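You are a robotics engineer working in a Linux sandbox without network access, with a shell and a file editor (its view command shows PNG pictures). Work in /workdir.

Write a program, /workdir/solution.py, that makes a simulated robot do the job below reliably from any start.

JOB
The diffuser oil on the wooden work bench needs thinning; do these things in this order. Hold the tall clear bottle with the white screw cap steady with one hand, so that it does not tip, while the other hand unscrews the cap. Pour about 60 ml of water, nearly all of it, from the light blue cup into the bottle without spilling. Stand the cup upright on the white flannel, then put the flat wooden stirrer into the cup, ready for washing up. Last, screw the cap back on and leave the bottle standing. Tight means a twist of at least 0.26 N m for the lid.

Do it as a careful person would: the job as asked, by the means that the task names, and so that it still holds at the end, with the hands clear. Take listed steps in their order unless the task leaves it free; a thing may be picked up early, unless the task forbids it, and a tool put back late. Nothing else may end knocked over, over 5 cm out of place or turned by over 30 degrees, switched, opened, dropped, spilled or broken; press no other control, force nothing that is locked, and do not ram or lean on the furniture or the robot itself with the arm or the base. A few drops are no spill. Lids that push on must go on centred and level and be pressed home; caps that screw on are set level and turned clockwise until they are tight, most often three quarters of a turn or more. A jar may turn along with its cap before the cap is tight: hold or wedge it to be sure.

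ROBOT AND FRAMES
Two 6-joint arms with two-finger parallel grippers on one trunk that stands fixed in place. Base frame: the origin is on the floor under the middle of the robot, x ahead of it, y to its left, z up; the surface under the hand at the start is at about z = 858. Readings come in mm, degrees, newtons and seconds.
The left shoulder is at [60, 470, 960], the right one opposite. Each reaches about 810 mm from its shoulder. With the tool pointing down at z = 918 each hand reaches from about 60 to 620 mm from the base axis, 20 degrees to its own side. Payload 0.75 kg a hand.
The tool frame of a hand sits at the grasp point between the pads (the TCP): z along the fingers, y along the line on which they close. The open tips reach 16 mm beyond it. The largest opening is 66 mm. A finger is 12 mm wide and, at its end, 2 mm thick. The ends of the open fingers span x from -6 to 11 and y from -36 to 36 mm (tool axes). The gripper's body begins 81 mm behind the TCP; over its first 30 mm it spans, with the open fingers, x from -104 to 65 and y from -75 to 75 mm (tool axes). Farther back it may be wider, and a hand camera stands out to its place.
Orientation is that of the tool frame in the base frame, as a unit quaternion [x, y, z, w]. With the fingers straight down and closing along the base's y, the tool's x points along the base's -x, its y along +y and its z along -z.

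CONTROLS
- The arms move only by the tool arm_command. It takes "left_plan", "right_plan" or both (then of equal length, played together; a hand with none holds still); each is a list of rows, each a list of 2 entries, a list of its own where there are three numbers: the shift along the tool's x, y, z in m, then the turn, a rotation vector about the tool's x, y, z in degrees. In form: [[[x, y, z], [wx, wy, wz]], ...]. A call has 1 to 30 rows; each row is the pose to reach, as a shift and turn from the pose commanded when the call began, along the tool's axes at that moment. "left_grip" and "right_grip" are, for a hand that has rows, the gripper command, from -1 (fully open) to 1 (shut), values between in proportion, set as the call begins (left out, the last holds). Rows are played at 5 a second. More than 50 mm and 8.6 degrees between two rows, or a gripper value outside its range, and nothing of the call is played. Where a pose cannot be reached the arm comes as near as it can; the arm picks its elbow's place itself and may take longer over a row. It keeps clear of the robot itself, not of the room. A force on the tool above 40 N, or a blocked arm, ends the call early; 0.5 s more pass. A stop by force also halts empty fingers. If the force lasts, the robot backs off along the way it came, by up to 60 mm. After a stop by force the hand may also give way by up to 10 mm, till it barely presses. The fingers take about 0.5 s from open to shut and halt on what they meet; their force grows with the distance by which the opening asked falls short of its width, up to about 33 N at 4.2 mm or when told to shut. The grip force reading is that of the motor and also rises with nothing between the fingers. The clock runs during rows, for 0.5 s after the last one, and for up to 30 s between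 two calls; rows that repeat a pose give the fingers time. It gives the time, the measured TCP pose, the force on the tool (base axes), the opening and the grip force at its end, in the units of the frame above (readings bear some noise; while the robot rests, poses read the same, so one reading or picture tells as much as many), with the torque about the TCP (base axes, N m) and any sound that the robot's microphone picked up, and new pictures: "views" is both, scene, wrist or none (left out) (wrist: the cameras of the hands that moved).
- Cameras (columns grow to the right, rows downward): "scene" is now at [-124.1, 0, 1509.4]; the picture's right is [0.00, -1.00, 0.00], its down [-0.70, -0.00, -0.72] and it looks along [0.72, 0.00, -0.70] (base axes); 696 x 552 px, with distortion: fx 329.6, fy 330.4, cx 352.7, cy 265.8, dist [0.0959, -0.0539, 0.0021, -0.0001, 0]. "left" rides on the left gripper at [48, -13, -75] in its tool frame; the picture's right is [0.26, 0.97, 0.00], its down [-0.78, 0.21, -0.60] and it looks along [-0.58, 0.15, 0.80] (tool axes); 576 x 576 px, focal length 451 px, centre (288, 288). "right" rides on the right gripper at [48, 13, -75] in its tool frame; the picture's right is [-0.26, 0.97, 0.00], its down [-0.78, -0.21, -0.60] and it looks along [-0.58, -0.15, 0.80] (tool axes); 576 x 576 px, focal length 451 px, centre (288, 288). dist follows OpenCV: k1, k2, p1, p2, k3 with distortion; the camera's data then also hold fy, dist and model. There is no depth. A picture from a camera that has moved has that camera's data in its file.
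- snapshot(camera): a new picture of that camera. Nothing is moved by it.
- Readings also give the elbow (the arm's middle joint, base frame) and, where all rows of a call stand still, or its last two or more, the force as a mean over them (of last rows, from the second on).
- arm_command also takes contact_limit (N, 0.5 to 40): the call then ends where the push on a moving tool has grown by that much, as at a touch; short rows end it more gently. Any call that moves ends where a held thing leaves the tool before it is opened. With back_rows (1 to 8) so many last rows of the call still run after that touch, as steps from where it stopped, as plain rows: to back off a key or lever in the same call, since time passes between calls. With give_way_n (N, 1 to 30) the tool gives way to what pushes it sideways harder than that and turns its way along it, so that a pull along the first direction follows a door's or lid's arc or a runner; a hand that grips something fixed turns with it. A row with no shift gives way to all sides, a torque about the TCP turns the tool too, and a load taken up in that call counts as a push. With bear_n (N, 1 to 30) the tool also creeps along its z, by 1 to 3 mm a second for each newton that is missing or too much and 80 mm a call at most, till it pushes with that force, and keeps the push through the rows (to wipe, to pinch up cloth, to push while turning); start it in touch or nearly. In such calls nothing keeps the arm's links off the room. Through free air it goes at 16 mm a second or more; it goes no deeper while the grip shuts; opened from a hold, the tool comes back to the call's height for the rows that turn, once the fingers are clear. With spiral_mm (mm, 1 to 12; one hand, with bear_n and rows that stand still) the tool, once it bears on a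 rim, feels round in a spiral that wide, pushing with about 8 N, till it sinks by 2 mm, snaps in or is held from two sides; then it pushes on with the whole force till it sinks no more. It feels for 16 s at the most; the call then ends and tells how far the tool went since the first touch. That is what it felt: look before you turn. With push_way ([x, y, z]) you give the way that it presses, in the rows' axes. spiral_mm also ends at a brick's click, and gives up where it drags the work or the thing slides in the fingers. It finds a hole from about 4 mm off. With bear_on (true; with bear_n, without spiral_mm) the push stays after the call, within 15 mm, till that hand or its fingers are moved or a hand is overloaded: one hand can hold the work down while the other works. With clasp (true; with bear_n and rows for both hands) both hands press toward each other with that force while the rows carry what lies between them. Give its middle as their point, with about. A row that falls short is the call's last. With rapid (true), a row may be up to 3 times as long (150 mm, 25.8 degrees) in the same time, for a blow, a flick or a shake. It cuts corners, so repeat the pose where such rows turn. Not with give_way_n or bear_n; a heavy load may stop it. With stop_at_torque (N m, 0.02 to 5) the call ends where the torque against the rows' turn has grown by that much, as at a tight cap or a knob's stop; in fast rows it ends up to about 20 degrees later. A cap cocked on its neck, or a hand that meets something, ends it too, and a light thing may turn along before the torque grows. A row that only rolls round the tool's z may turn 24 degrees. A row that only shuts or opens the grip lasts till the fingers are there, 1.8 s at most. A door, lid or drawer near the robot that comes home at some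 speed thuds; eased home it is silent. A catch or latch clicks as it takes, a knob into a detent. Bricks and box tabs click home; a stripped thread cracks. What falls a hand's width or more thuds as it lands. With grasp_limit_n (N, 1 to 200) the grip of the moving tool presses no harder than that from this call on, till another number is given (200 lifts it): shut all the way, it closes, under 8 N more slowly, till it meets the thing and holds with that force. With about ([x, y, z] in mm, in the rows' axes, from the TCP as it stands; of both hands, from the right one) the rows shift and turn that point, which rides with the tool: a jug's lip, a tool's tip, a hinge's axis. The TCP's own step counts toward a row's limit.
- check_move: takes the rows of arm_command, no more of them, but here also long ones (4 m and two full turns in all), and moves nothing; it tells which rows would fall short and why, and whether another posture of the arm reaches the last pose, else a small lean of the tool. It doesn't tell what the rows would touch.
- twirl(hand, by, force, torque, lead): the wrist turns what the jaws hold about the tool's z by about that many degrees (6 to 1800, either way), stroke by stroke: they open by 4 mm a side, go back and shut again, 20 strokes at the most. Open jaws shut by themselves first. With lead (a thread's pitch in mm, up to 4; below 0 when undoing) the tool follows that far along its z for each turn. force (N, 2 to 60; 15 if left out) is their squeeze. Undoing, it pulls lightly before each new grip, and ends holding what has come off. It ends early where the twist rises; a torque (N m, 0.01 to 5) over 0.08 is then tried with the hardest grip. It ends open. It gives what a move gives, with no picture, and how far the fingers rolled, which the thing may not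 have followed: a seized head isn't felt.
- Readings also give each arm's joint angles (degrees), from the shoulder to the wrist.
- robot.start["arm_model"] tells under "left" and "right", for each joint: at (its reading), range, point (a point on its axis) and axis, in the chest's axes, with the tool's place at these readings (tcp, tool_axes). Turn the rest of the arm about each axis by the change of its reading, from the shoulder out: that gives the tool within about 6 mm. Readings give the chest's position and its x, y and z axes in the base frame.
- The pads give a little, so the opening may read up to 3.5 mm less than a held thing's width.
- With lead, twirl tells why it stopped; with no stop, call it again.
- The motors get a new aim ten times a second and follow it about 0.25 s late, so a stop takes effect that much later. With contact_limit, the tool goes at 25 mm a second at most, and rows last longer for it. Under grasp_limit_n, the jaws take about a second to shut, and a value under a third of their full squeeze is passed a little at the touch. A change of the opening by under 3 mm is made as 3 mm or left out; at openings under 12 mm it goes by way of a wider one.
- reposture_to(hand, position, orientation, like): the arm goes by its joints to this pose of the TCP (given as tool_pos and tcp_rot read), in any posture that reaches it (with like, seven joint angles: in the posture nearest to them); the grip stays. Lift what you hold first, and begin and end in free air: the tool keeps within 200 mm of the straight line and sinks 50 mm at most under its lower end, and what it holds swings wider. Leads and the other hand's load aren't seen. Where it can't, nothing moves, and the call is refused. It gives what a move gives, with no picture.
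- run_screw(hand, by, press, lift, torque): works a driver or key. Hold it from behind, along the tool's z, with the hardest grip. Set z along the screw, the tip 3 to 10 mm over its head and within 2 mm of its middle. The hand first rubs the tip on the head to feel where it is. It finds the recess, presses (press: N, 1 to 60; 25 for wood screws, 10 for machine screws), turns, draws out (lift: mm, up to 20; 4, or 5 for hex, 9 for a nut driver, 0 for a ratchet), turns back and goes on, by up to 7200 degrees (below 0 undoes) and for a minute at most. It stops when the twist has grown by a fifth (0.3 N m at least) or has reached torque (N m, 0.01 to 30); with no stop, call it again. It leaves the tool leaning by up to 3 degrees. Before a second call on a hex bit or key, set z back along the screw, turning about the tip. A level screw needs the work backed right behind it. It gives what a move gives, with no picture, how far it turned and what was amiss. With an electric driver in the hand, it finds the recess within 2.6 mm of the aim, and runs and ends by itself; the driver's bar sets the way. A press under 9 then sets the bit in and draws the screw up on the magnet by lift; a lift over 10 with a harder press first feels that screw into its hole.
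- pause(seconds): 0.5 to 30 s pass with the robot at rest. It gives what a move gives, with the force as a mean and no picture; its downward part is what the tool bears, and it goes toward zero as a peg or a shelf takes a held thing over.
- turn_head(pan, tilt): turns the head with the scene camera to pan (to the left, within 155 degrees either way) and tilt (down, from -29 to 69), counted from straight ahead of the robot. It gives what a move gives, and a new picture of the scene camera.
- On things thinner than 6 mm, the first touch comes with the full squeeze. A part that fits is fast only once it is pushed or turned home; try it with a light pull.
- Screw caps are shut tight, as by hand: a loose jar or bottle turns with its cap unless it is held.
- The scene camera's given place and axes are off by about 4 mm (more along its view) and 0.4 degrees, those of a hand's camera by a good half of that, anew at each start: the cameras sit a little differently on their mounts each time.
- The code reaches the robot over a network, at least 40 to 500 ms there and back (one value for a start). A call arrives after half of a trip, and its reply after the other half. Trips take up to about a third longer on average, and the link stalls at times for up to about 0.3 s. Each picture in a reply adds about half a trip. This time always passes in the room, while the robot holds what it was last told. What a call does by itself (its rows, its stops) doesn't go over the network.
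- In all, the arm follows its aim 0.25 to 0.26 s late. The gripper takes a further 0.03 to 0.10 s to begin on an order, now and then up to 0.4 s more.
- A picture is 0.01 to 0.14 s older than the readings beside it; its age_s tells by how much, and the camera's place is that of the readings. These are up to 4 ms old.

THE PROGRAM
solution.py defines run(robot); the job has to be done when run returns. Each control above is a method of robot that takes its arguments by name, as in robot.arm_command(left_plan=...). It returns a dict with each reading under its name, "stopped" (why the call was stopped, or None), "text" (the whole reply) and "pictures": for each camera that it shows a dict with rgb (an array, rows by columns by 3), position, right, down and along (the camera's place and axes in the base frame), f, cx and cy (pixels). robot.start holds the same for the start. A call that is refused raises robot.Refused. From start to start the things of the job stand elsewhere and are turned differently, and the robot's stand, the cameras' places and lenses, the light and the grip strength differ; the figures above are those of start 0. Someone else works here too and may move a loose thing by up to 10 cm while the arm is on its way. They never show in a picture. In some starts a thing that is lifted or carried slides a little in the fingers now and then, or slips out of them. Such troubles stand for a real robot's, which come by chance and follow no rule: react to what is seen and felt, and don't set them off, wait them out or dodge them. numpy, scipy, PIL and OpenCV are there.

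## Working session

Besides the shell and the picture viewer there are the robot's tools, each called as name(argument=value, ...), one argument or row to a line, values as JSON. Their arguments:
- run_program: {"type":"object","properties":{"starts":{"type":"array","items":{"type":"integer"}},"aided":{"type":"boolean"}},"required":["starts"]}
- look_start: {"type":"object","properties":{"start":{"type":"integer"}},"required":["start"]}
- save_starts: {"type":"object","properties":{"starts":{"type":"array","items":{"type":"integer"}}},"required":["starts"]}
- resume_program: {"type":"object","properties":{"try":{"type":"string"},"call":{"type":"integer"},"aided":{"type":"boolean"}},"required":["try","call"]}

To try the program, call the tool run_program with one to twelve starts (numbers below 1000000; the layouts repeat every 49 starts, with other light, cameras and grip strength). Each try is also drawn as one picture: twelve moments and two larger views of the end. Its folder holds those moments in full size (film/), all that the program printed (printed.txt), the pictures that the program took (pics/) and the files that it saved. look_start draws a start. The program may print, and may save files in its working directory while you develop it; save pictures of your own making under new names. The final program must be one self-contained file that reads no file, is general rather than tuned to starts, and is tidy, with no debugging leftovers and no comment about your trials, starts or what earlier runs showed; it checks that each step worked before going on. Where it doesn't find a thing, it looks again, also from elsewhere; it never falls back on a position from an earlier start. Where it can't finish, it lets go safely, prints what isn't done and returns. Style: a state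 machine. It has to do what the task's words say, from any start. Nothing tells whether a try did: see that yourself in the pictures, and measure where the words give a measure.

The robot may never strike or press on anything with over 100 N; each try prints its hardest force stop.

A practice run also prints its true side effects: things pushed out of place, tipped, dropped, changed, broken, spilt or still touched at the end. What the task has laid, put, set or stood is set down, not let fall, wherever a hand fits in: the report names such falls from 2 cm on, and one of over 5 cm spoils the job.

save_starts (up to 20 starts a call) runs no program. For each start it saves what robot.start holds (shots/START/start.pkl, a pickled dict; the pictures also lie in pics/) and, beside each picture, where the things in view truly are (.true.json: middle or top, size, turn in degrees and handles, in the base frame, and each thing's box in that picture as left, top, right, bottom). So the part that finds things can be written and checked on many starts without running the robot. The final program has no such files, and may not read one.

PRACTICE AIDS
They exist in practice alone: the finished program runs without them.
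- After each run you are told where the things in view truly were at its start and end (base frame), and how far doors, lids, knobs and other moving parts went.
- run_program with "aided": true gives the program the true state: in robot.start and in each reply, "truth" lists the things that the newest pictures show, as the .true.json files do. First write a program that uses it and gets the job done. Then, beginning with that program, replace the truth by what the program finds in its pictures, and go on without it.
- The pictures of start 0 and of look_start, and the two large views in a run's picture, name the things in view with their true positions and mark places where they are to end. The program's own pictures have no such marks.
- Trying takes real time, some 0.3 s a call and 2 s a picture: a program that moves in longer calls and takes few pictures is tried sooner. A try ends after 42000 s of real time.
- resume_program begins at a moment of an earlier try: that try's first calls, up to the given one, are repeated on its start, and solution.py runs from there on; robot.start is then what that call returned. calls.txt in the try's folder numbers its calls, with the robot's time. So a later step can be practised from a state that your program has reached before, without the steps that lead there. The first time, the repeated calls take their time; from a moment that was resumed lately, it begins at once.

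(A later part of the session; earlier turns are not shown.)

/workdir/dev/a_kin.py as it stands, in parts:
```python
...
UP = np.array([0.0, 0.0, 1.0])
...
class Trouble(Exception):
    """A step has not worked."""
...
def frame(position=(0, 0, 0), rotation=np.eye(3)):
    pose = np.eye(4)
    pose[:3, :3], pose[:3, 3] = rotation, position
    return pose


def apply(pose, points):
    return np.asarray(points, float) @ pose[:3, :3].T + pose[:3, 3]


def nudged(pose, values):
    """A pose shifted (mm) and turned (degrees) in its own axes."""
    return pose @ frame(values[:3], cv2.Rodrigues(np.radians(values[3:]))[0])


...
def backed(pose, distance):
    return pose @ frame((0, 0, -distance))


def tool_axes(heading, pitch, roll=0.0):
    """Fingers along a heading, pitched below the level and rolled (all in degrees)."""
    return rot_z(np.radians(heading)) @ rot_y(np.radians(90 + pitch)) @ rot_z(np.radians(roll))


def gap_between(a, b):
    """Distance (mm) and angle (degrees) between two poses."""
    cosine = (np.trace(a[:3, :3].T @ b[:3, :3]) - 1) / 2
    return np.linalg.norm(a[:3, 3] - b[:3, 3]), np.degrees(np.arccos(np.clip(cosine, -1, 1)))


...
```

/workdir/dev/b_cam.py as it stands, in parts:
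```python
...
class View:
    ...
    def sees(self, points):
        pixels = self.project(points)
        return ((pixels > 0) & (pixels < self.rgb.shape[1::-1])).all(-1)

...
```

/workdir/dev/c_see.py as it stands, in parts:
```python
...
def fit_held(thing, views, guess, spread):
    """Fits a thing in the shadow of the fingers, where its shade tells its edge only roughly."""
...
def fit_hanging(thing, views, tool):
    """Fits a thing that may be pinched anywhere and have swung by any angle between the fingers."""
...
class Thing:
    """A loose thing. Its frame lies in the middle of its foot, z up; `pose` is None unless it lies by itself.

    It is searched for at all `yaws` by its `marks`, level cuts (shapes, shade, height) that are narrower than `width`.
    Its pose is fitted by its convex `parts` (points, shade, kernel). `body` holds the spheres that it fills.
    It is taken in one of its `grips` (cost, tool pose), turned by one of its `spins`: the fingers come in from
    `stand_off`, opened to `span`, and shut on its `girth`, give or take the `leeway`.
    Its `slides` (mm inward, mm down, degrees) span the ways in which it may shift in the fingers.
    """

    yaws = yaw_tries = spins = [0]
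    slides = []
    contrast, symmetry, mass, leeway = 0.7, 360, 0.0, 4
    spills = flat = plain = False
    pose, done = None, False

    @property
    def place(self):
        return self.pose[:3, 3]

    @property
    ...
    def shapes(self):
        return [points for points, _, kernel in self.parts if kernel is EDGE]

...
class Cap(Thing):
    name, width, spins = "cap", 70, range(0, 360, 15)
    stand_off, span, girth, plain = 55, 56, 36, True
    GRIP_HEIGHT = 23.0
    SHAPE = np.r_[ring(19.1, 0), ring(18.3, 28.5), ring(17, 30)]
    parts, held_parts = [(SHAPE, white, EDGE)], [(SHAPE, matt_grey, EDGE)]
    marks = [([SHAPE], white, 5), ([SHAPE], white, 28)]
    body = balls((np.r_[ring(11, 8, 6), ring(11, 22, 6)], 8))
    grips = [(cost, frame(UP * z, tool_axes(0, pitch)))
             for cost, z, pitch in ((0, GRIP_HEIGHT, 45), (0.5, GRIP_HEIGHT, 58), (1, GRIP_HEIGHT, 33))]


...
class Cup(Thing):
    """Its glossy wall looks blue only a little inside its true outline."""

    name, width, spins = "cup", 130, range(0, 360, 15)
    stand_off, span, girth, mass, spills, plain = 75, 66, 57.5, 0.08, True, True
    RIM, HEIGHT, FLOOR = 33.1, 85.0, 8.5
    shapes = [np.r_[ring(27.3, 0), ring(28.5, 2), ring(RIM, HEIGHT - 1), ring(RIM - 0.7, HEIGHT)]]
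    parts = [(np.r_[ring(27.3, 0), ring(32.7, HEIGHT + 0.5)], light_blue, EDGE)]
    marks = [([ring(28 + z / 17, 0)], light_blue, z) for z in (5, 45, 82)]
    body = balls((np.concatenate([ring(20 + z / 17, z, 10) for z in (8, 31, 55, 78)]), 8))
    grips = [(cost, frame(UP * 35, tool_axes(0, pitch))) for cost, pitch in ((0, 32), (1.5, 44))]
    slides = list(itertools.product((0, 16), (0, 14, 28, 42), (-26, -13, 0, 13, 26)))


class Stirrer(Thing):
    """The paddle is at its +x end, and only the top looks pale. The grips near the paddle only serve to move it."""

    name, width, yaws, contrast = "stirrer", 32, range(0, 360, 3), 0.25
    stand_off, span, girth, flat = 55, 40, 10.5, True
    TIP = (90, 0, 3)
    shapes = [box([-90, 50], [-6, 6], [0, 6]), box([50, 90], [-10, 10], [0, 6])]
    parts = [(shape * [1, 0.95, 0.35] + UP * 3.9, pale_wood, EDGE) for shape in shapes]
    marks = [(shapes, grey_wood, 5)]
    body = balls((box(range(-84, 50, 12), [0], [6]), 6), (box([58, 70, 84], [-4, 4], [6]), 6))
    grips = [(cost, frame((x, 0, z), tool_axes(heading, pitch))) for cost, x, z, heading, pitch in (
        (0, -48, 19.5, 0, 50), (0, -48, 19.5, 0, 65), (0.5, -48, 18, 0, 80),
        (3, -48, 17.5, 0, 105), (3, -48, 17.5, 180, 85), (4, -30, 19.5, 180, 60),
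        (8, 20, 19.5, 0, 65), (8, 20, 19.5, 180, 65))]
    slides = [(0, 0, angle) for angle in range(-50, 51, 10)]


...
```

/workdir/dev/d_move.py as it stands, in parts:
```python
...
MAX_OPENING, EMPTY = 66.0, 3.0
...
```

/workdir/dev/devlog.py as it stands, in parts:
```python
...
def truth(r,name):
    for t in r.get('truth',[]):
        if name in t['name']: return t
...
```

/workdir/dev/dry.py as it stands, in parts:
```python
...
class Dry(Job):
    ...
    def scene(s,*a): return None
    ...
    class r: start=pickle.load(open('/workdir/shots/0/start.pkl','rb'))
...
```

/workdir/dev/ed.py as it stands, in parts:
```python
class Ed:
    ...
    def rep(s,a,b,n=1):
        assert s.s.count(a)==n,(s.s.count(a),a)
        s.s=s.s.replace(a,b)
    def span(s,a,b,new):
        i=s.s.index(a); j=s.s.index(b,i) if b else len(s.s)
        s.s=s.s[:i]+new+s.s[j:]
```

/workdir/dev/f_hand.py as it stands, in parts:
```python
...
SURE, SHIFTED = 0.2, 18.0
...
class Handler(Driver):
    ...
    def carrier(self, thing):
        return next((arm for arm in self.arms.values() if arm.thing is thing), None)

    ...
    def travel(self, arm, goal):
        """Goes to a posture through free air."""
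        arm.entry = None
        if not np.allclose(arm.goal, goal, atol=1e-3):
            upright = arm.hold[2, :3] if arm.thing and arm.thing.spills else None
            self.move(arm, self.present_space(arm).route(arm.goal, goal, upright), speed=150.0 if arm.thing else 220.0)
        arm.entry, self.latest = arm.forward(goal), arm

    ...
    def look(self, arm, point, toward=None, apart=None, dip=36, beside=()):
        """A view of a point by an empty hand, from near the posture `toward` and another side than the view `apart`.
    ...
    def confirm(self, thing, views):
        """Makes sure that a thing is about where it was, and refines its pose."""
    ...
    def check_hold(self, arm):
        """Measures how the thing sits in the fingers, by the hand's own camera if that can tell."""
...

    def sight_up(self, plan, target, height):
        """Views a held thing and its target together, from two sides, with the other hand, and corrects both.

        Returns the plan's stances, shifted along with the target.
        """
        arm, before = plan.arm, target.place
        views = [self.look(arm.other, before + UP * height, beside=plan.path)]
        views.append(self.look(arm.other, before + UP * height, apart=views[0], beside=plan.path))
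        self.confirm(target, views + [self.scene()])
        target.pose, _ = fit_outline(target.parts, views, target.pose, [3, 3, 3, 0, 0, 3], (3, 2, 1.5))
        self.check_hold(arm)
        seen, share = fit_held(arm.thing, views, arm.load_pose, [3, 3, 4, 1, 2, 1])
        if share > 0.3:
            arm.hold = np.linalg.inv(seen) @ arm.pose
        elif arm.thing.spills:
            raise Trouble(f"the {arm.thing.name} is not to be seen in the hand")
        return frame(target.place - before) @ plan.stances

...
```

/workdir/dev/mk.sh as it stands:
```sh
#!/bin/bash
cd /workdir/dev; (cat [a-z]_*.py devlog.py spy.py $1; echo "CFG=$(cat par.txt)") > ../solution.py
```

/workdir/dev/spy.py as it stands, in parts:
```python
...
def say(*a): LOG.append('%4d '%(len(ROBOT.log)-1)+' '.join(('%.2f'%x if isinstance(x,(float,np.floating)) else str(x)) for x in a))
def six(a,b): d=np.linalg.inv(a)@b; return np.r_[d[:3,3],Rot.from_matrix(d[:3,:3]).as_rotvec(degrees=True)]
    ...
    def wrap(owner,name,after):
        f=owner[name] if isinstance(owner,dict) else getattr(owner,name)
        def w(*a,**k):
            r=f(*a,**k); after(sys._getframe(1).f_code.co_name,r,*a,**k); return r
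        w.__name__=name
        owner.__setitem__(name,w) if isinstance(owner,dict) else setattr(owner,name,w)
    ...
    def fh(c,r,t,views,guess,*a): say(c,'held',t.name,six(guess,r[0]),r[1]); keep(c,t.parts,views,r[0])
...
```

```bash
cd /workdir/dev; cat g_job.py; cat main.py nopour.py spy.py S
```

```text
# ---------------------------------------------------------------- the job

BENCH_HEIGHT = 858
POUR_TILTS = [0, 15, 30, 48, 50, 54, 58, 62, 66, 70, 75, 78, 82.3]
HOOK = [(0, 32, 0), (7, 14, 16), (7, -7, 16), (7, -3, 16), (-8, -6, 16), (-4, -12, 0), (0, -22, 0)]
STRIDE = 20
TIGHT, LEAST_FRICTION = 0.26, 0.2
NEARBY = 150
TRIES = 10
STEPS = {
    "calibrate_arms": "calibrating the arms",
    "find_things": "finding the things",
    "unscrew": "unscrewing the cap",
    "pour": "pouring the water",
    "stand_cup": "standing the cup on the flannel",
    "dip_stirrer": "putting the stirrer into the cup",
    "set_cap_on": "setting the cap on the bottle",
    "tighten": "screwing the cap tight",
    "return_bottle": "standing the bottle where it was",
}


def pouring_stance(mouth, heading, lip, tilt):
    """The cup, tilted along a heading, with the point of its rim at the bearing `lip` close over the bottle's mouth."""
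    ahead = np.interp(tilt, [0, 30, 48], [-45, -24, -3])
    above = (3.2 + np.clip((ahead + 15) * np.tan(np.radians(86.4 - max(tilt, 30))), 0, 30)
             + np.interp(tilt, [0, 40, 52], [20, 4, 0]))
    return (turned(frame(mouth), heading) @ frame((ahead, 0, above), rot_y(np.radians(tilt)))
            @ turned(frame((-Cup.RIM, 0, -Cup.HEIGHT)), -lip))


class Job(Handler):
    """A state machine: each state is a method that returns the name of the next."""

    def __init__(self, robot):
        super().__init__(robot)
        self.step = self.holder = self.home = self.dipped = None
        self.cramps = self.screwed = 0
        self.bad_places, self.cocked, self.troubles = [], False, collections.Counter()

    def run(self):
        state = "calibrate_arms"
        while state:
            self.step = state if state in STEPS else self.step
            self.whim = self.chance.normal(0, 3, 3) * (self.troubles[self.step] > 1)
            try:
                state = getattr(self, state)()
            except (Trouble, ValueError, IndexError, cv2.error) as trouble:
                print(f"Trouble in {STEPS[self.step]}: {trouble}")
                self.troubles[self.step] += 3 if isinstance(trouble, Stuck) else 1
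                self.cramps = (self.cramps * (self.troubles[self.step] > 1) + 1) * isinstance(trouble, Cramped)
                state = "recover" if self.troubles[self.step] < TRIES else "give_up"

    # plans

    def pouring(self, arm, hold, place):
        """Stances: off the bottle, tilted just short of pouring (the fourth), and on until only a sip is left."""
        if hold[2, 3] > Cup.HEIGHT - 32:
            return None
        scripts = []
        for heading, lip in itertools.product(range(0, 360, 10), (-60, 60, -40, 40)):
            stances = [raised(pouring_stance(place + UP * Bottle.MOUTH, heading, lip, tilt), height)
                       for tilt, height in zip(POUR_TILTS, [60, 25, 22, 16] + [0] * 20)]
            stances[0] = frame(-35 * tool_axes(heading, 0)[:, 2]) @ stances[0]
            scripts.append((0, stances, hold))
        return next(self.space(arm, tip_balls(Cup.girth, self.cup, hold), [self.bottle]).plans(scripts), None)

    def standing(self, arm, hold):
        places = [(np.hypot(x, y) / 5, raised(self.flannel.pose @ frame((x, y, 0)), Flannel.THICK))
                  for x, y, _ in [(0, 0, 0), *ring(20, 0, 8)]]
        return next(self.puttings(arm, self.cup, hold, places, [self.flannel]), None)

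    def returning(self, arm, hold):
        places = [(np.hypot(x, y) / 10, self.home @ frame((x, y, 0))) for x, y, _ in [(0, 0, 0), *ring(80, 0, 8)]]
        places = [(cost, pose) for cost, pose in places if self.bench.look_up(self.bench.bare, pose[None, :3, 3]) > 40]
        return next(self.puttings(arm, self.bottle, hold, places), None)

    def dipping(self, arm, hold):
        """Stances: the paddle over the cup, at its rim and on its floor, then the hand backed off."""
        if Stirrer.TIP[0] - hold[0, 3] < Cup.HEIGHT + 15:
            return None
        scripts = []
        for heading, lean in itertools.product(range(0, 360, 15), (22, -22)):
            axes = rot_y(np.radians(90 - lean))
            stances = [turned(frame(self.cup.place), heading) @ frame((ahead * np.sign(lean), 0, z), axes)
                       @ frame(np.negative(Stirrer.TIP))
                       for ahead, z in ((-4, Cup.HEIGHT + 30), (-4, Cup.HEIGHT - 10), (12, Cup.FLOOR + 3))]
            scripts.append((0, stances + [withdrawn(stances[-1], hold, Stirrer.stand_off)], hold))
        return next(self.space(arm, tip_balls(Stirrer.span), [self.cup]).plans(scripts), None)

    def turning(self, arm, partner, place):
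        """Stances of the cap: over the bottle, then on its seat through one clockwise stroke."""
        seat = frame(place + UP * Bottle.CAP_SEAT)
        scripts = []
        for heading, (short, stroke) in itertools.product(range(0, 360, 10), ((0, 100), (0.5, 80), (1.5, 60), (4, 40))):
            stances = [turned(seat, heading - angle) for angle in range(0, stroke + 1, STRIDE)]
            scripts += [(short + cost, [raised(stances[0], 56), *stances], hold) for cost, hold in Cap.grips]
        return next(self.space(arm, tip_balls(Cap.span), [self.bottle], [partner]).plans(scripts), None)

    def hooking(self, arm, partner, place, hold):
        """Stances of the cap: over the bottle, tilted, resting on the mouth (the third), snug, righted, on, turned."""
        scripts = []
        for heading, way in itertools.product(range(0, 360, 10), (-1, 1)):
            mouth = turned(frame(place + UP * Bottle.MOUTH), heading)
            stances = [mouth @ frame((way * x, 0, z), rot_y(np.radians(way * tilt))) for x, z, tilt in HOOK]
            scripts.append((0, stances + [raised(turned(stances[-1], -2 * STRIDE), -5)], hold))
        return next(self.space(arm, tip_balls(Cap.span), [self.bottle], [partner]).plans(scripts), None)

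    def steadying(self, workers, work, pose):
        """The plan by which one hand holds the bottle so that the other, one of the workers, can work on its top."""
        options = []
        for arm in workers:
            for plan in itertools.islice(self.graspings(arm.other, self.bottle, Bottle.grips, pose), 4):
                sequel = work(arm, arm.other.posture(plan.stances[1] @ plan.hold), pose[:3, 3])
                options.append(sequel and plan._replace(cost=plan.cost + sequel.cost))
        return cheapest(options)

    def serving(self, pose):
        """The plan to steady the bottle at a pose, with the cost of pouring into it there added."""
        plan = self.steadying(self.arms.values(), self.turning, pose)
        sequel = plan and cheapest(self.pouring(arm, Cup.grips[0][1], pose[:3, 3]) for arm in self.arms.values())
        return sequel and plan._replace(cost=plan.cost + sequel.cost)

    def capping(self, arm, hold):
        return self.steadying([arm], functools.partial(self.hooking, hold=hold), self.bottle.pose)

    # both hands on the bottle

    def steady_bottle(self, workers, work):
        """Takes the bottle by its neck and brings the other hand over it. Returns that hand's plan."""
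        if not self.holder:
            self.park()
            plan = self.steadying(workers, work, self.bottle.pose)
            self.surround(self.bottle, plan)
            self.shut(plan.arm, self.bottle)
            self.holder = plan.arm
        plan = work(self.holder.other, self.holder.goal, self.bottle.place)
        if plan is None:
            raise Trouble("the bottle's top is out of reach")
        self.travel(plan.arm, plan.path[0])
        return plan

    def straddle_cap(self, height):
        """Steadies the bottle and brings open fingers round the cap, which sits at a height over its seat.

        Returns that hand, its stroke in degrees and a point on the cap's axis.
        """
        plan = self.steady_bottle(self.arms.values(), self.turning)
        arm, seat = plan.arm, raised(plan.stances[1], height)
        self.grip(arm, Cap.span)
        self.line(arm, seat @ plan.hold, speed=50.0)
        seen, share = fit_held(self.cap, [self.view(arm)], seat, [2, 2, 2, 0.3, 0.3, 0])
        axis = seen[:3, 3] if share > 0.5 and gap_between(seen, seat)[0] < 7 else seat[:3, 3]
        self.line(arm, frame(axis, seat[:3, :3]) @ plan.hold)
        return arm, STRIDE * (len(plan.stances) - 2), axis

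    def swing(self, arm, axis, degrees, lead=0.0):
        """Turns the tool round the upright through `axis`, anticlockwise, rising by `lead` in a full turn."""
        tool = frame(-axis) @ arm.forward(arm.goal)
        angles = np.linspace(0, degrees, int(abs(degrees) / 8) + 2)[1:]
        self.line(arm, *[turned(frame(axis + UP * lead * angle / 360), angle) @ tool for angle in angles])

    def regrip_cap(self, arm, axis, degrees):
        self.grip(arm, Cap.span)
        self.swing(arm, axis, degrees)
        self.settle(arm, tries=2)
        self.shut(arm, self.cap)

    def stride(self, arm, axis, lead=0.0):
        """Turns the tool one stride clockwise. Returns the twist read against it, the joints' friction included."""
        self.swing(arm, axis, -STRIDE, lead)
        return self.reply[arm.name + "_moment"][2]

    def shift_cap(self, arm, height):
        """Moves the cap up or down, and tells whether it went along against the hand that holds the bottle."""
        before = arm.pose[2, 3] - self.holder.pose[2, 3]
        self.line(arm, raised(arm.forward(arm.goal), height), speed=20.0)
        return (arm.pose[2, 3] - self.holder.pose[2, 3] - before) / height > 0.6

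    def take_cap_off(self):
        arm, stroke, axis = self.straddle_cap(0)
        for needed in (320, 150, 150, 150):
            for angle in np.diff(np.linspace(0, needed, -(-needed // stroke) + 1)):
                self.regrip_cap(arm, axis, -angle)
                self.swing(arm, axis, angle, Bottle.LEAD)
            if self.shift_cap(arm, 12):
                break
            self.shift_cap(arm, -12)
        else:
            raise Stuck("the cap does not come off")
        tool = arm.forward(arm.goal)
        stance = frame([*axis[:2], tool[2, 3] - Cap.GRIP_HEIGHT], rot_z(np.arctan2(tool[1, 2], tool[0, 2])))
        arm.thing, arm.hold, self.bottle.shut = self.cap, np.linalg.inv(stance) @ tool, False
        self.leave(arm, raised(tool, 40))
        self.check_hold(arm)
        self.free_bottle()
        self.travel(arm.other, READY)

    def hook_cap(self, arm, stances):
        """Rests the tilted cap on the mouth, draws its low edge snug round the neck and rights it on the way down.

        Tells whether it went on.
        """
        self.line(arm, *stances[1:3] @ arm.hold, speed=20.0, spin=15.0)
        rest = arm.load_pose[2, 3]
        stances = raised(stances, rest - self.bottle.place[2] - Bottle.MOUTH)
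        self.line(arm, *stances[3:-1] @ arm.hold, speed=12.0, spin=12.0)
        if arm.load_pose[2, 3] < rest - 11:
            return True
        self.line(arm, raised(arm.pose, 12), speed=30.0)
        return False

    def start_thread(self, arm):
        """Presses the hooked cap lightly onto its thread, turns it until that holds it, and lets go."""
        self.ease(arm)
        self.line(arm, raised(arm.pose, -6), speed=12.0)
        axis = arm.load_pose[:3, 3]
        arm.thing, self.bottle.shut, self.screwed = None, True, 2 * STRIDE
        self.swing(arm, axis, -self.screwed, Bottle.LEAD)
        self.ease(arm)
        self.grip(arm, Cap.span)
        self.swing(arm, axis, self.screwed)
        self.leave(arm, arm.entry)

    def free_bottle(self):
        holder, self.holder = self.holder, None
        self.grip(holder, Bottle.span)
        self.leave(holder, backed(holder.forward(holder.goal), Bottle.stand_off))

    def back_out(self):
        """Both hands leave their work, the one that holds the bottle last."""
        for arm in sorted(self.arms.values(), key=lambda arm: arm is self.holder):
            self.back_off(arm)
        self.holder = None

    # checks

    def cup_on_flannel(self):
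        return np.abs(apply(np.linalg.inv(self.flannel.pose), self.cup.place)[:2]).max() < 40

    def inspect_cup(self):
        """Locates the standing cup, and tells whether there is wood to be seen in its mouth."""
        arm = self.arms["left" if self.cup.place[1] > 0 else "right"]
        views = [self.look(arm, self.cup.place + UP * 50, dip=55)]
        self.park()
        views.append(self.scene())
        self.confirm(self.cup, views)
        mouth = apply(self.cup.pose, [ring(radius, Cup.HEIGHT) for radius in np.sqrt(np.arange(20, 800, 40))])
        return any(np.mean(sample(light_blue(view), view.project(mouth)) < 0.25) > 0.035 for view in views)

    # the states

    def calibrate_arms(self):
        self.views += self.survey()
        zeros = {arm: arm.zero for arm in self.arms.values()}
        try:
            points = calibrate(self.views, [*zeros, self.head])
        finally:
            for arm, zero in zeros.items():
                arm.goal = arm.goal + arm.zero - zero
        near = points[(np.abs(points[:, 0] - 500) < 300) & (np.abs(points[:, 2] - BENCH_HEIGHT) < 30)]
        if len(near) < 20:
            raise Trouble("the bench top is not to be seen")
        height = np.percentile(near[:, 2], 20)
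        balance(self.views, height)
        self.map_bench(height)
        return "find_things"

    def find_things(self):
        wanted = self.cup, self.bottle, self.stirrer, self.flannel
        self.find([thing for thing in wanted if thing.pose is None], self.views)
        self.map_bench(np.median([self.bench.z] + [thing.place[2] for thing in wanted if thing.pose is not None]))
        if any(thing.pose is None for thing in wanted):
            self.find(wanted, self.look_round())
            self.map_bench(self.bench.z)
        missing = [thing.name for thing in wanted if thing.pose is None]
        if missing:
            raise Trouble("not found: " + ", ".join(missing))
        return "unscrew"

    def unscrew(self):
        if self.bottle.shut:
            plan = self.serving(self.bottle.pose)
            if not self.bad_places and (plan is None or plan.cost > 6):
                return "make_room"
            self.take_cap_off()
        return "pour"

    def pour(self):
        """Pours in one steady tilt: a stream that falters runs down the cup's outside, a fast one overshoots."""
        plan = self.fetch(self.cup, functools.partial(self.pouring, place=self.bottle.place))
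        arm = plan.arm
        self.travel(arm, plan.path[0])
        self.check_hold(arm)
        self.line(arm, *[stance @ arm.hold for stance in plan.stances[1:4]], speed=80.0, spin=18.0)
        stances = self.sight_up(plan, self.bottle, 190)
        self.line(arm, *stances[3:5] @ arm.hold, speed=30.0, spin=8.0)
        self.settle(arm, 1.5)
        if self.watch_hold(arm):
            self.line(arm, stances[4] @ arm.hold, speed=30.0, spin=8.0)
        self.line(arm, *stances[5:] @ arm.hold, speed=80.0, spin=7.5)
        self.watch_hold(arm)
        if np.degrees(np.arccos(arm.load_pose[2, 2])) < POUR_TILTS[-1] - 4:
            raise Trouble("the cup has not been tilted far enough")
        self.step = "stand_cup"
        self.line(arm, *stances[-2::-1] @ arm.hold, speed=80.0, spin=25.0)
        self.travel(arm.other, READY)
        return "stand_cup"

    def stand_cup(self):
        if self.carrier(self.cup) or not self.cup_on_flannel():
            plan = self.fetch(self.cup, self.standing)
            self.travel(plan.arm, plan.path[0])
            view = self.look(plan.arm.other, self.flannel.place, dip=45, beside=plan.path)
            self.confirm(self.flannel, [view, self.scene()])
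            self.put(plan)
            self.park()
        self.inspect_cup()
        if not self.cup_on_flannel():
            raise Trouble("the cup does not stand on the flannel")
        return "dip_stirrer"

    def dip_stirrer(self):
        if not self.cup_on_flannel():
            return "stand_cup"
        if self.dipped is not None and not self.carrier(self.stirrer):
            if self.inspect_cup():
                self.stirrer.pose, self.stirrer.done = self.dipped, True
                return "set_cap_on"
            if self.stirrer.done:
                self.lose(self.stirrer, self.cup.place)
                raise Trouble("the stirrer is not to be seen in the cup")
        plan = self.fetch(self.stirrer, self.dipping)
        self.travel(plan.arm, plan.path[0])
        stances = self.sight_up(plan, self.cup, 110)
        for stance in stances[:3]:
            self.line(plan.arm, stance @ plan.arm.hold, speed=40.0)
        self.dipped, self.stirrer.done = stances[2], True
        self.let_go(plan.arm, self.dipped)
        self.park()
        return "dip_stirrer"

    def set_cap_on(self):
        if self.cocked and self.bottle.shut:
            self.take_cap_off()
        self.cocked = False
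        if not self.bottle.shut:
            arm = self.fetch(self.cap, self.capping).arm.other
            stances = self.steady_bottle([arm], functools.partial(self.hooking, hold=arm.hold)).stances
            self.check_hold(arm)
            if not any(self.hook_cap(arm, frame(stances[0][:3, 1] * aside) @ stances) for aside in (0, 4, -4, 7, -7)):
                raise Trouble("the cap does not go onto the neck")
            self.start_thread(arm)
        return "tighten"

    def tighten(self):
        """Turns the cap in strides until, grip after grip, it takes the tight twist more than open fingers do."""
        arm, stroke, axis = self.straddle_cap(Bottle.LEAD)
        idle = max(LEAST_FRICTION, *[self.stride(arm, axis) for _ in range(stroke // STRIDE)])
        angle, firm = stroke, 0
        while firm < 4 and self.screwed < 800:
            if angle == stroke or firm:
                self.regrip_cap(arm, axis, angle)
                angle = 0
            angle, self.screwed = angle + STRIDE, self.screwed + STRIDE
            twist = self.stride(arm, axis, Bottle.LEAD * (not firm)) - idle
            firm = firm + 1 if twist > TIGHT else max(firm - 1, 0)
        self.grip(arm, Cap.span)
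        self.swing(arm, axis, angle)
        self.leave(arm, raised(arm.forward(arm.goal), 56))
        self.free_bottle()
        self.park()
        if firm < 4 or self.screwed < 220:
            self.step, self.cocked = "set_cap_on", True
            raise Trouble("the cap has not run down its thread and has to come off again")
        return "return_bottle"

    def return_bottle(self):
        if self.home is None or not self.carrier(self.bottle) and gap_between(self.bottle.pose, self.home)[0] < NEARBY:
            return None
        plan = self.fetch(self.bottle, self.returning)
        self.travel(plan.arm, plan.path[0])
        self.put(plan)
        self.park()
        return None

    def recover(self):
        """Clears the hands and looks round. After every third trouble they lay down their load, to take it afresh."""
        self.back_out()
        for arm in self.arms.values():
            self.anchor(arm)
        if self.bench:
            self.park()
            self.find_again()
        if self.troubles[self.step] % 3 == 0:
            self.empty_hands(but=self.bottle)
        crowded = self.cramps > 1 or self.carrier(self.bottle)
        return "make_room" if crowded and self.step != "return_bottle" else self.step

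    def make_room(self):
        """Stands the bottle where both hands can work on it, off wherever it was in the way or out of reach."""
        self.empty_hands(but=self.bottle)
        arm = self.carrier(self.bottle)
        if not arm:
            pose = self.bottle.pose
            arm = self.pick(self.bottle, dict.fromkeys(self.arms.values(), Bottle.grips))
            self.home = pose if self.home is None else self.home
            self.bad_places.append(pose[:3, 3])
        here = arm.load_pose[:2, 3]
        way = (450, -130 * np.sign(self.flannel.place[1])) - here
        self.put_aside(arm, self.serving, here + way * min(1, 110 / np.linalg.norm(way)), self.bad_places)
        return self.step

    def give_up(self):
        steps = list(STEPS.values())
        print("Not done: " + ", ".join(steps[steps.index(STEPS[self.step]):]))
        for action in (self.back_out, self.empty_hands, self.park):
                action()
        return None


def run(robot):
    Job(robot).run()
def run(robot):
    global ROBOT,JOB
    ROBOT=robot=Logged(robot); spy(); t0=time.time(); cfg=CFG
    JOB=restore(robot,cfg['ck'])[0] if cfg.get('ck') else Job(robot); seen=set()
    def wrap(state):
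        f=getattr(Job,state)
        def w(J):
            if state=='calibrate_arms' and cfg.get('state'): return cfg['state']
            if state==cfg.get('stop') or time.time()-t0>cfg.get('cap',9e9): return None
            say('==',state,'%.0fs'%(time.time()-t0))
            if J.bench and state not in seen and state!='find_things':
                for v in J.views: v.__dict__.pop('tints',0); v.__dict__.pop('black',0)
                checkpoint(robot,(J,state),state); seen.add(state)
            try: return f(J)
            except Exception as t:
                say('TROUBLE',repr(t)); say(' < '.join(f.name+str(f.lineno) for f in traceback.extract_tb(t.__traceback__)[::-1] if f.name!='w')); raise
        setattr(Job,state,w)
    exec(open('/workdir/dev/'+cfg['fix']).read() if cfg.get('fix') else '',globals())
    for state in [*STEPS,'recover','make_room','give_up']: wrap(state)
    try: JOB.run()
    finally:
        import resource; say('== end','%.0fs'%(time.time()-t0),resource.getrusage(0).ru_maxrss//1000,'MB')
        open('say.txt','w').write('\n'.join(LOG)+'\n'); pickle.dump(FITS,open('fits.pkl','wb')); robot.save()
def _pour(self):
    plan = self.fetch(self.cup, functools.partial(self.pouring, place=self.bottle.place))
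    arm = plan.arm
    self.travel(arm, plan.path[0])
    self.line(arm, *[stance @ arm.hold for stance in plan.stances[1:3]], speed=80.0, spin=18.0)
    stances = self.sight_up(plan, self.bottle, 190)
    self.line(arm, *stances[1::-1] @ arm.hold, speed=80.0, spin=30.0)
    self.travel(arm.other, READY)
    return "stand_cup"
Job.pour=_pour
import traceback, os
LOG=[]
def say(*a): LOG.append('%4d '%(len(ROBOT.log)-1)+' '.join(('%.2f'%x if isinstance(x,(float,np.floating)) else str(x)) for x in a))
def six(a,b): d=np.linalg.inv(a)@b; return np.r_[d[:3,3],Rot.from_matrix(d[:3,:3]).as_rotvec(degrees=True)]
FITS=[]
def spy():
    import sys
    g=globals()
    def wrap(owner,name,after):
        f=owner[name] if isinstance(owner,dict) else getattr(owner,name)
        def w(*a,**k):
            r=f(*a,**k); after(sys._getframe(1).f_code.co_name,r,*a,**k); return r
        w.__name__=name
        owner.__setitem__(name,w) if isinstance(owner,dict) else setattr(owner,name,w)
    def keep(tag,parts,views,pose): FITS.append((len(ROBOT.log)-1,tag,[(v.tag,np.concatenate([v.project(outline(v,apply(pose,p[0]))[0]@apply(pose,p[0])) for p in parts])) for v in views[:3]]))
    def vi(c,r,v,pic,car): v.tag=(len(ROBOT.log)-1,getattr(car,'name','scene'))
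    wrap(View,'__init__',vi)
    def fo(c,r,parts,views,guess,*a):
        if c not in('locate','fit_held'):
            x=''
            if c=='bottle_twist': x='Mz %.2f %.2f '%(JOB.reply['left_moment'][2],JOB.reply['right_moment'][2])+trr(ROBOT.log[-1][2],'lid','oil bottle')
            say(c,'fit',six(guess,r[0]),r[1],x); keep(c,parts,views,r[0])
    wrap(g,'fit_outline',fo)
    def fh(c,r,t,views,guess,*a): say(c,'held',t.name,six(guess,r[0]),r[1]); keep(c,t.parts,views,r[0])
    wrap(g,'fit_held',fh)
    def lo(c,r,t,views,*a): say('locate',t.name,r[0][:3,3],r[1],'' if t.pose is None else r[0][:3,3]-t.place); keep('loc',t.parts,views,r[0])
    wrap(g,'locate',lo)
    wrap(Handler,'shut',lambda c,r,d,a,t: say('shut',a.name,t.name,a.opening,six(a.forward(a.goal),a.pose)))
    wrap(Driver,'touch_down',lambda c,r,d,a,p: say('touch',a.pose[:3,3]-p[:3,3],*['%.1f:%d'%(ROBOT.log[i][2][a.name+'_tool_pos'][2]-d.reply[a.name+'_tool_pos'][2],ROBOT.log[i][2][a.name+'_force'][2]) for i in(-4,-3,-2,-1) if 'left_force' in ROBOT.log[i][2]]))
    wrap(Handler,'let_go',lambda c,r,d,a,s: say('let_go',a.name,s[:3,3]))
    wrap(Driver,'call',lambda c,r,d,*a,**k: r.get('stopped') and say('STOP',r['stopped'][:200]))
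    wrap(Job,'stride',lambda c,r,d,a,*x: say('stride',r,d.reply[a.other.name+'_moment'][2],trr(d.reply,'lid','oil bottle')))
    wrap(Job,'hook_cap',lambda c,r,d,a,s: say('hook',r,*[trr(ROBOT.log[i][2],'lid','oil bottle') for i in((-2,-1) if r else (-3,-2))]))
    wrap(Job,'inspect_cup',lambda c,r,d: say('inspect',r))
    wrap(Job,'shift_cap',lambda c,r,d,a,h: say('shift_cap',h,r,a.pose[:3,3]-a.forward(a.goal)[:3,3]))
def trr(r,*names): return '; '.join('%s y%s t%s'%(t['centre'],t.get('yaw'),t.get('tilt')) for n in names for t in [truth(r,n)] if t)
#!/bin/bash
echo "-- $1"; awk -v a=$2 -v b=$3 '$1>=a && $1<=b' /workdir/runs/$1/say.txt | cut -c1-125 | sed 's/  */ /g'
```

```bash
cd /workdir/dev; cat ed.py; cat devlog.py; cat dry.py | head -80; cat exp20.py; ls ../runs | tail -20; df -h /workdir | tail -1; nproc; free -m
```

```text
class Ed:
    def __init__(s,f): s.f='/workdir/dev/'+f; s.s=open(s.f).read()
    def __enter__(s): return s
    def __exit__(s,t,*a):
        if t is None: open(s.f,'w').write(s.s)
    def rep(s,a,b,n=1):
        assert s.s.count(a)==n,(s.s.count(a),a)
        s.s=s.s.replace(a,b)
    def span(s,a,b,new):
        i=s.s.index(a); j=s.s.index(b,i) if b else len(s.s)
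        s.s=s.s[:i]+new+s.s[j:]
import pickle, time
class Logged:
    def __init__(self, robot):
        self._r=robot; self.start=robot.start; self.Refused=robot.Refused; self.log=[]; self._f=open('log.seq','wb'); self._add('start',{},robot.start)
    def _add(self,name,kw,r):
        pickle.dump((name,kw,r),self._f); self._f.flush(); self.log.append((name,None,{**r,'pictures':{}}))
    def __getattr__(self,name):
        def f(**kw):
            r=getattr(self._r,name)(**kw); self._add(name,kw,r); return r
        return f
    def save(self): self._f.close()
np.set_printoptions(suppress=True,linewidth=200,precision=1)
def truth(r,name):
    for t in r.get('truth',[]):
        if name in t['name']: return t
class _P(pickle.Pickler):
    def persistent_id(self,o):
        if isinstance(o,Logged): return 'ROBOT'
        n=getattr(o,'__name__',None) if callable(o) else None
        if n and globals().get(n) is o and o.__module__==Logged.__module__: return n
class _U(pickle.Unpickler):
    def persistent_load(self,n): return self.robot if n=='ROBOT' else globals()[n]
def checkpoint(robot,obj,name):
    with open(f'ck_{name}.pkl','wb') as f: _P(f).dump(obj)
def restore(robot,path):
    u=_U(open('/workdir/runs/'+path,'rb')); u.robot=robot
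    return u.load()
def after_survey(robot,run):
    log=pickle.load(open(f'/workdir/runs/{run}/log.pkl','rb')); st=robot.start; robot.start=log[0][2]
    d=Driver(robot); robot.start=st
    for c,e in zip([*d.arms.values(),d.head],pickle.load(open(f'/workdir/runs/{run}/cal.pkl','rb'))[0]): c.error=e
    for a in d.arms.values(): a.note(st); d.rejoin(a); d.anchor(a)
    return d
def brief(r):
    return ' | '.join(l for l in r['text'].split('\n') if not any(k in l for k in ('tool_pos','tcp_rot','joint angles','elbow','chest','head pan','allow a turn')))
def tr(d,*names):
    return '; '.join('%s %s y%s t%s'%(n,t['centre'],t.get('yaw'),t.get('tilt')) for n in names for t in [truth(d.reply,n)] if t)
from lib import *
import lib, traceback
G=vars(lib)
class FV:
    def __init__(s,arm): s.pose=arm.pose@arm.eye()
class Dry(Job):
    def call(s,*a,**k): s.n+=1; return {'stopped':None}
    def send(s,aims,**k):
        s.n+=1; s.t+=0.5+0.2*max(map(len,aims.values()))
        for a,r in aims.items(): a.aim=r[-1]; a.read=a.goal-a.zero
        return {'stopped':None}
    def view(s,arm): return FV(arm)
    def scene(s,*a): return None
    def anchor(s,arm): pass
    def touch_down(s,arm,pose): s.line(arm,raised(pose,-3),pose)
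    def grip(s,arm,o): arm.opening=o or arm.opening; return arm.opening
    def shut(s,arm,t):
        arm.opening=t.girth
        if not s.holder: s.ev.append(arm.name[0]+':'+t.name[:3])
    def seek(s,t,*a,**k): return frame(np.r_[s.rng.normal(size=2)*1.2,0])@t.pose,0.7
    def shift_cap(s,arm,h): Job.shift_cap(s,arm,h); return True
    def hook_cap(s,arm,m): m[2,2,3]+=7; Job.hook_cap(s,arm,m); return True
    def inspect_cup(s): s.look(s.arms['right'],s.cup.place+UP*50,dip=55); s.park(); return True
    def stride(s,arm,axis,lead=0.):
        s.swing(arm,axis,-STRIDE,lead); s.turn+=STRIDE*(arm.opening<40); return float(s.turn>260)
    def find(s,T,V): pass
    def map_bench(s,z):
        s.visited=np.concatenate([s.visited]+[t.spheres for t in s.things if t.pose is not None]); sp=s.visited
        s.bench.sides=sp[:,1].min(initial=-530)-70,sp[:,1].max(initial=480)+120
    def check_hold(s,arm):
        if s.rough and s.rng.uniform()<0.1:
            v=s.rng.uniform(-1,1,6)*[5,0,5,0,12,0]; arm.hold=nudged(arm.hold,v); s.ev.append('slide')
    def mover(s,names):
        T=[t for t in s.things if t.pose is not None and t.name in names]; t=T[s.rng.integers(len(T))]
        for _ in range(50):
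            d=s.rng.uniform(-100,100,2)
            if np.hypot(*d)>100: continue
            p=turned(frame([*d,0])@t.pose,s.rng.uniform(-20,20)); sp=moved(p,t.body)
            if t is s.flannel: sp[:,3]=25
            o=np.concatenate([x.spheres for x in s.things if x.pose is not None and x is not t])
            if (s.bench.look_up(s.bench.bare,sp[:,:3])-sp[:,3]).min()>8 and (cdist(sp[:,:2],o[:,:2])-sp[:,3:]-o[:,3]).min()>25 and abs(p[1,3])<max(470,abs(t.place[1])) and p[0,3]<max(560,t.place[0]):
                t.pose=p; s.ev.append('mv-'+t.name[:3]); s.map_bench(0); return
G['fit_outline']=lambda parts,views,guess,*a: (guess,0.9)
G['fit_held']=lambda t,views,guess,*a: (guess,0.9)
def world_job(n,seed):
    J=restore(None,f'worlds/ck_{n}.pkl')[0]; J.__class__=Dry; J.n=J.t=J.turn=0; J.ev=[]; J.rng=np.random.default_rng([n,seed]); J.rough=seed>0
    class r: start=pickle.load(open('/workdir/shots/0/start.pkl','rb'))
    for k,v in vars(Job(r)).items(): J.__dict__.setdefault(k,v)
    for a in J.arms.values(): a.goal=READY.copy(); a.read=a.goal-a.zero; a.aim=a.read; a.opening=66; a.entry=None; a.passed=collections.deque(maxlen=16)
    return J
MOVES={'unscrew':['bottle'],'pour':['cup','bottle'],'stand_cup':['flannel'],'dip_stirrer':['stirrer'],'set_cap_on':['cap','bottle']}
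def dry(n,seed,stop=None):
    J=world_job(n,seed); state='unscrew'; t0=time.time(); fails=J.troubles; seen=set()
    while state and state!=stop:
        if state not in seen and J.rough and state in MOVES and J.rng.uniform()<0.5: J.mover(MOVES[state])
        seen.add(state); J.step=state if state in STEPS else J.step
        try: state=getattr(J,state)()
        except Trouble as t:
            e='[%s: %s %s]'%(state,str(t)[:24],'<'.join(f.name for f in traceback.extract_tb(t.__traceback__)[-1:1:-1]))
            J.ev.append(e if e not in J.ev else '[*]')
            fails[J.step]+=1; state='recover'; J.cramps=(J.cramps*(fails[J.step]>1)+1)*isinstance(t,Cramped)
            if fails[J.step]>=TRIES or stop==sum(fails.values()): break
    J.ev.append('d%d'%gap_between(J.bottle.pose,J.home)[0] if J.home is not None and J.bottle.pose is not None else '')
    J.line_='%s %2d/%d %3.0fs sim%3.0f %s'%('FAIL' if state else 'trbl' if fails else 'ok  ',n,seed,time.time()-t0,J.t,' '.join(J.ev))
    return J
WORLDS=sorted(int(f.split('_')[-1][:-4]) for f in glob.glob('/workdir/runs/worlds/ck_*.pkl'))
if __name__=='__main__':
    for seed in eval(sys.argv[1]):
        for n in (eval(sys.argv[2]) if len(sys.argv)>2 else WORLDS): print(dry(n,seed).line_,flush=True)
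def _pour(self):
    for a in self.arms.values(): a.passed=collections.deque(maxlen=16)
    self.empty_hands()
    for thing in (self.cap,self.bottle):
        plan=cheapest(next(self.graspings(a,thing,thing.grips[:1]),None) for a in self.arms.values())
        self.surround(thing,plan); arm=plan.arm
        for x in (6,3,0,-2,-4,-6,-8,-10,-12,-14):
            st=frame(thing.place,plan.stances[1][:3,:3])
            self.line(arm,st@frame((x,0,0))@plan.hold,speed=50.); self.settle(arm,1.5)
            w=self.grip(arm,0); p,s=thing.fit_near(self.view(arm)); thing.pose=p; p=frame(p[:3,3],st[:3,:3])
            print(thing.name,x,(np.linalg.inv(p)@arm.pose)[:3,3],w,six(st,p)[[0,4]],round(s,2))
            self.grip(arm,thing.span)
        self.leave(arm,arm.entry); self.park()
Job.pour=_pour
038_start34
038_start35
038_start36
038_start38
038_start39
039_start40
039_start41
039_start42
039_start43
039_start44
039_start45
039_start46
039_start47
039_start48
040_start43
041_start43
pre
sets
sets2
worlds
/dev/vda        252G   24G   58G  30% /
2
               total        used        free      shared  buff/cache   available
Mem:            3984         365        3473          13         382        3619
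Swap:              0           0           0
```

```bash
cd /workdir/dev; cat > /tmp/e.py <<'EOF'
from ed import Ed
with Ed('c_see.py') as e:
    e.rep('''    Its `slides` (mm inward, mm down, degrees) span the ways in which it may shift in the fingers.
''','''    Its `swings` span the angles by which the hand's own camera can tell it to have turned between the fingers.
''')
    e.rep("    slides = []\n","    swings = []\n")
    e.rep('''    grips = [(cost, frame(UP * z, tool_axes(0, pitch)))
''','''    grips = [(cost, frame((-4, 0, z), tool_axes(0, pitch)))
''')
    e.rep("75, 66, 57.5, 0.08","75, 66, 58.5, 0.08")
    e.rep('''    grips = [(cost, frame(UP * 35, tool_axes(0, pitch))) for cost, pitch in ((0, 32), (1.5, 44))]
    slides = list(itertools.product((0, 16), (0, 14, 28, 42), (-26, -13, 0, 13, 26)))
''','''    grips = [(cost, backed(frame(UP * 33, tool_axes(0, pitch)), 9.5)) for cost, pitch in ((0, 32), (1.5, 44))]
''')
    e.rep("    slides = [(0, 0, angle) for angle in range(-50, 51, 10)]\n","    swings = range(-50, 51, 10)\n")
with Ed('f_hand.py') as e:
    e.span("    def check_hold(","    def sight_up(",'''    def check_hold(self, arm, outside=None):
        """Measures how the thing sits in the fingers: by the hand's own camera, the cup in doubt also from outside."""
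        view, thing, before = self.view(arm), arm.thing, arm.hold
        if arm.opening < EMPTY:
            raise Trouble(f"the {thing.name} has left the fingers")

        def fit(swing):
            hold = nudged(before, (0, 0, 0, 0, swing, 0))
            return fit_held(thing, [view], arm.pose @ np.linalg.inv(hold), [5, 0.2, 5, 0.3, 3, 0.3])

        def merit(found):
            return found[1] + 0.6 * view.sees(apply(found[0], thing.shapes[0])).mean() + 0.05 * (found is first)

        pose, share = first = fit(0)
        if share < 0.66 or max(gap_between(pose, arm.load_pose)) > 10:
            pose, share = max([first, *(found for found in map(fit, thing.swings) if found[1] > 0.62)], key=merit)
            if thing is self.cup:
                found = fit_hanging(thing, outside or self.view_load(arm), arm.pose)
                if found[1] > 0.8 and (share < 0.5 or max(gap_between(found[0], pose)) > 12):
                    pose, share = found
        if share > 0.5:
            arm.hold = np.linalg.inv(pose) @ arm.pose
        if max(gap_between(before, arm.hold)) > SHIFTED:
            raise Trouble(f"the {thing.name} has slid in the fingers")

    def view_load(self, arm):
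        """Views of what a hand holds, by the head and from two sides by the other hand."""
        posture, point = arm.other.goal, arm.pose[:3, 3]
        views = [self.scene(), self.look(arm.other, point)]
        views.append(self.look(arm.other, point, apart=views[1]))
        self.travel(arm.other, posture)
        return views

''')
    e.rep('''        self.confirm(target, views + [self.scene()])
''','''        outside = views + [self.scene()]
        self.confirm(target, outside)
''')
    e.rep('''        self.check_hold(arm)
        seen, share = fit_held(arm.thing, views''','''        self.check_hold(arm, outside)
        seen, share = fit_held(arm.thing, views''')
with Ed('g_job.py') as e:
    e.rep("        if hold[2, 3] > Cup.HEIGHT - 32:\n","        if hold[2, 3] > Cup.HEIGHT - 31 or all(max(gap_between(hold, grip)) > SHIFTED for _, grip in Cup.grips):\n")
with Ed('dry.py') as e:
    e.rep("def check_hold(s,arm):","def check_hold(s,arm,o=None):")
with Ed('spy.py') as e:
    e.rep("    wrap(Handler,'let_go'","""    def ch(c,r,d,a,*x):
        n={'cap':'lid','bottle':'oil bottle'}.get(a.thing.name,a.thing.name); p=a.load_pose; h=a.hold
        k=next((i for i in range(-1,-40,-1) if truth(ROBOT.log[i][2],n)),None); t=k and truth(ROBOT.log[k][2],n)
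        mid={'cup':42.5,'cap':15,'stirrer':3}.get(a.thing.name,0)
        say('HOLD',c,a.thing.name,'xz',h[[0,2],3],'pitch %.0f'%np.degrees(np.arctan2(-h[2,2],h[0,2])),'open',a.opening,*(('err',apply(p,(0,0,mid))-t['centre'],'tilt %.0f'%np.degrees(np.arccos(min(1,p[2,2]))),t.get('tilt')) if t and 'centre' in t else ()))
    wrap(Handler,'check_hold',ch)
    wrap(g,'fit_hanging',lambda c,r,t,v,tool: say('hanging',six(JOB.carrier(t).load_pose,r[0]),r[1]))
    wrap(Handler,'let_go'""")
    e.rep("def fh(c,r,t,views,guess,*a): say(","def fh(c,r,t,views,guess,*a): c=='<genexpr>' and len(views)>1 or say(")
EOF
python /tmp/e.py 2>&1 || PYTHONPATH=. python /tmp/e.py; (python dry.py "[0]" > /tmp/d0.txt 2>&1 &  python dry.py "[1]" > /tmp/d1.txt 2>&1; wait); cat /tmp/d0.txt /tmp/d1.txt | cut -c1-170
```

```text
Traceback (most recent call last):
  File "/tmp/e.py", line 1, in <module>
    from ed import Ed
ModuleNotFoundError: No module named 'ed'
ok    0/0  16s sim331 l:bot r:bot l:cup l:sti l:cap r:bot d126
ok    1/0   5s sim297 r:bot l:cup l:sti l:cap r:bot 
ok    2/0   4s sim323 r:bot l:cup l:sti l:cap r:bot 
ok    3/0   4s sim342 l:bot l:cup r:cup r:sti r:cap l:bot 
ok    4/0   5s sim317 r:bot l:cup l:sti l:cap r:bot 
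ok    5/0   6s sim314 r:bot l:cup l:sti l:cap r:bot 
ok    6/0   4s sim315 r:bot l:cup l:sti l:cap r:bot 
ok    7/0   5s sim334 r:bot l:cup r:cup l:sti l:cap r:bot 
ok    8/0   6s sim345 l:bot l:cup r:cup l:sti r:cap l:bot 
ok    9/0   5s sim317 r:bot l:cup l:sti l:cap r:bot 
ok   10/0   5s sim347 r:bot l:cup l:sti l:sti r:cap l:bot 
ok   12/0   4s sim312 r:bot l:cup l:sti l:cap r:bot 
ok   16/0  14s sim372 l:bot r:bot l:cup r:cup l:sti l:cap r:bot d137
ok   17/0   5s sim339 r:bot l:cup l:sti r:sti l:cap r:bot 
ok   19/0  19s sim427 r:bot l:bot l:cup r:cup l:sti r:sti r:cap l:bot r:bot d0
ok   29/0   7s sim325 r:bot l:cup l:sti l:cap r:bot 
ok   30/0   5s sim319 r:bot l:cup l:sti l:cap r:bot 
ok   37/0  24s sim401 l:bot l:bot r:cup r:sti r:cap l:bot l:bot d0
ok    0/1  16s sim360 l:bot slide r:bot l:cup slide l:sti mv-bot l:cap r:bot l:bot d0
ok    1/1   5s sim296 mv-bot r:bot slide mv-bot l:cup mv-sti l:sti l:cap r:bot 
ok    2/1   5s sim363 r:bot mv-cup slide l:cup slide mv-fla r:cup l:sti slide l:sti l:cap r:bot 
ok    3/1   5s sim328 mv-bot l:bot l:cup r:cup mv-fla mv-sti r:sti mv-cap r:cap slide l:bot 
ok    4/1   5s sim315 r:bot slide mv-bot l:cup l:sti l:cap slide r:bot 
ok    5/1   5s sim316 r:bot l:cup mv-fla mv-sti l:sti mv-cap l:cap slide r:bot 
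ok    6/1   4s sim316 r:bot mv-cup slide l:cup mv-sti l:sti mv-cap l:cap r:bot 
trbl  7/1  24s sim461 r:bot mv-bot slide l:cup mv-fla slide r:cup mv-sti l:sti [dip_stirrer: there is no place to put put_aside<fetch] [*] l:bot slide l:sti slide r:sti m
ok    8/1   7s sim359 mv-bot l:bot slide mv-cup l:cup r:cup mv-sti l:sti l:sti r:cap l:bot 
ok    9/1   5s sim341 r:bot mv-bot l:cup slide mv-fla mv-sti l:sti slide r:sti l:cap r:bot 
ok   10/1   6s sim350 mv-bot r:bot mv-bot l:cup mv-fla r:cup slide l:sti l:sti mv-bot l:cap r:bot 
ok   12/1   5s sim314 r:bot mv-bot l:cup slide mv-sti l:sti mv-bot l:cap r:bot 
ok   16/1  13s sim363 l:bot r:bot slide l:cup mv-fla slide mv-sti l:sti slide l:sti mv-cap l:cap r:bot d135
ok   17/1   5s sim352 r:bot l:cup mv-fla mv-sti l:sti r:sti mv-bot l:cap slide r:bot 
FAIL 19/1 126s sim632 mv-bot r:bot l:bot mv-bot r:cup mv-sti [dip_stirrer: the stirrer is out of re surround<pick<fetch] [*] r:bot slide [*] l:bot [*] l:bot [*] l:bot [*]
ok   29/1   7s sim326 r:bot l:cup slide l:sti mv-cap l:cap r:bot 
ok   30/1   7s sim340 r:bot l:cup mv-fla r:cup slide mv-sti l:sti mv-bot l:cap r:bot 
ok   37/1  24s sim395 l:bot l:bot r:cup mv-fla mv-sti r:sti slide r:cap l:bot l:bot d0
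```

```bash
cd /workdir/dev; echo "{'fix':'nopour.py','cap':3000}" > par.txt; ./mk.sh main.py; python -c "import ast;ast.parse(open('../solution.py').read())"
```

```text
(no output)
```

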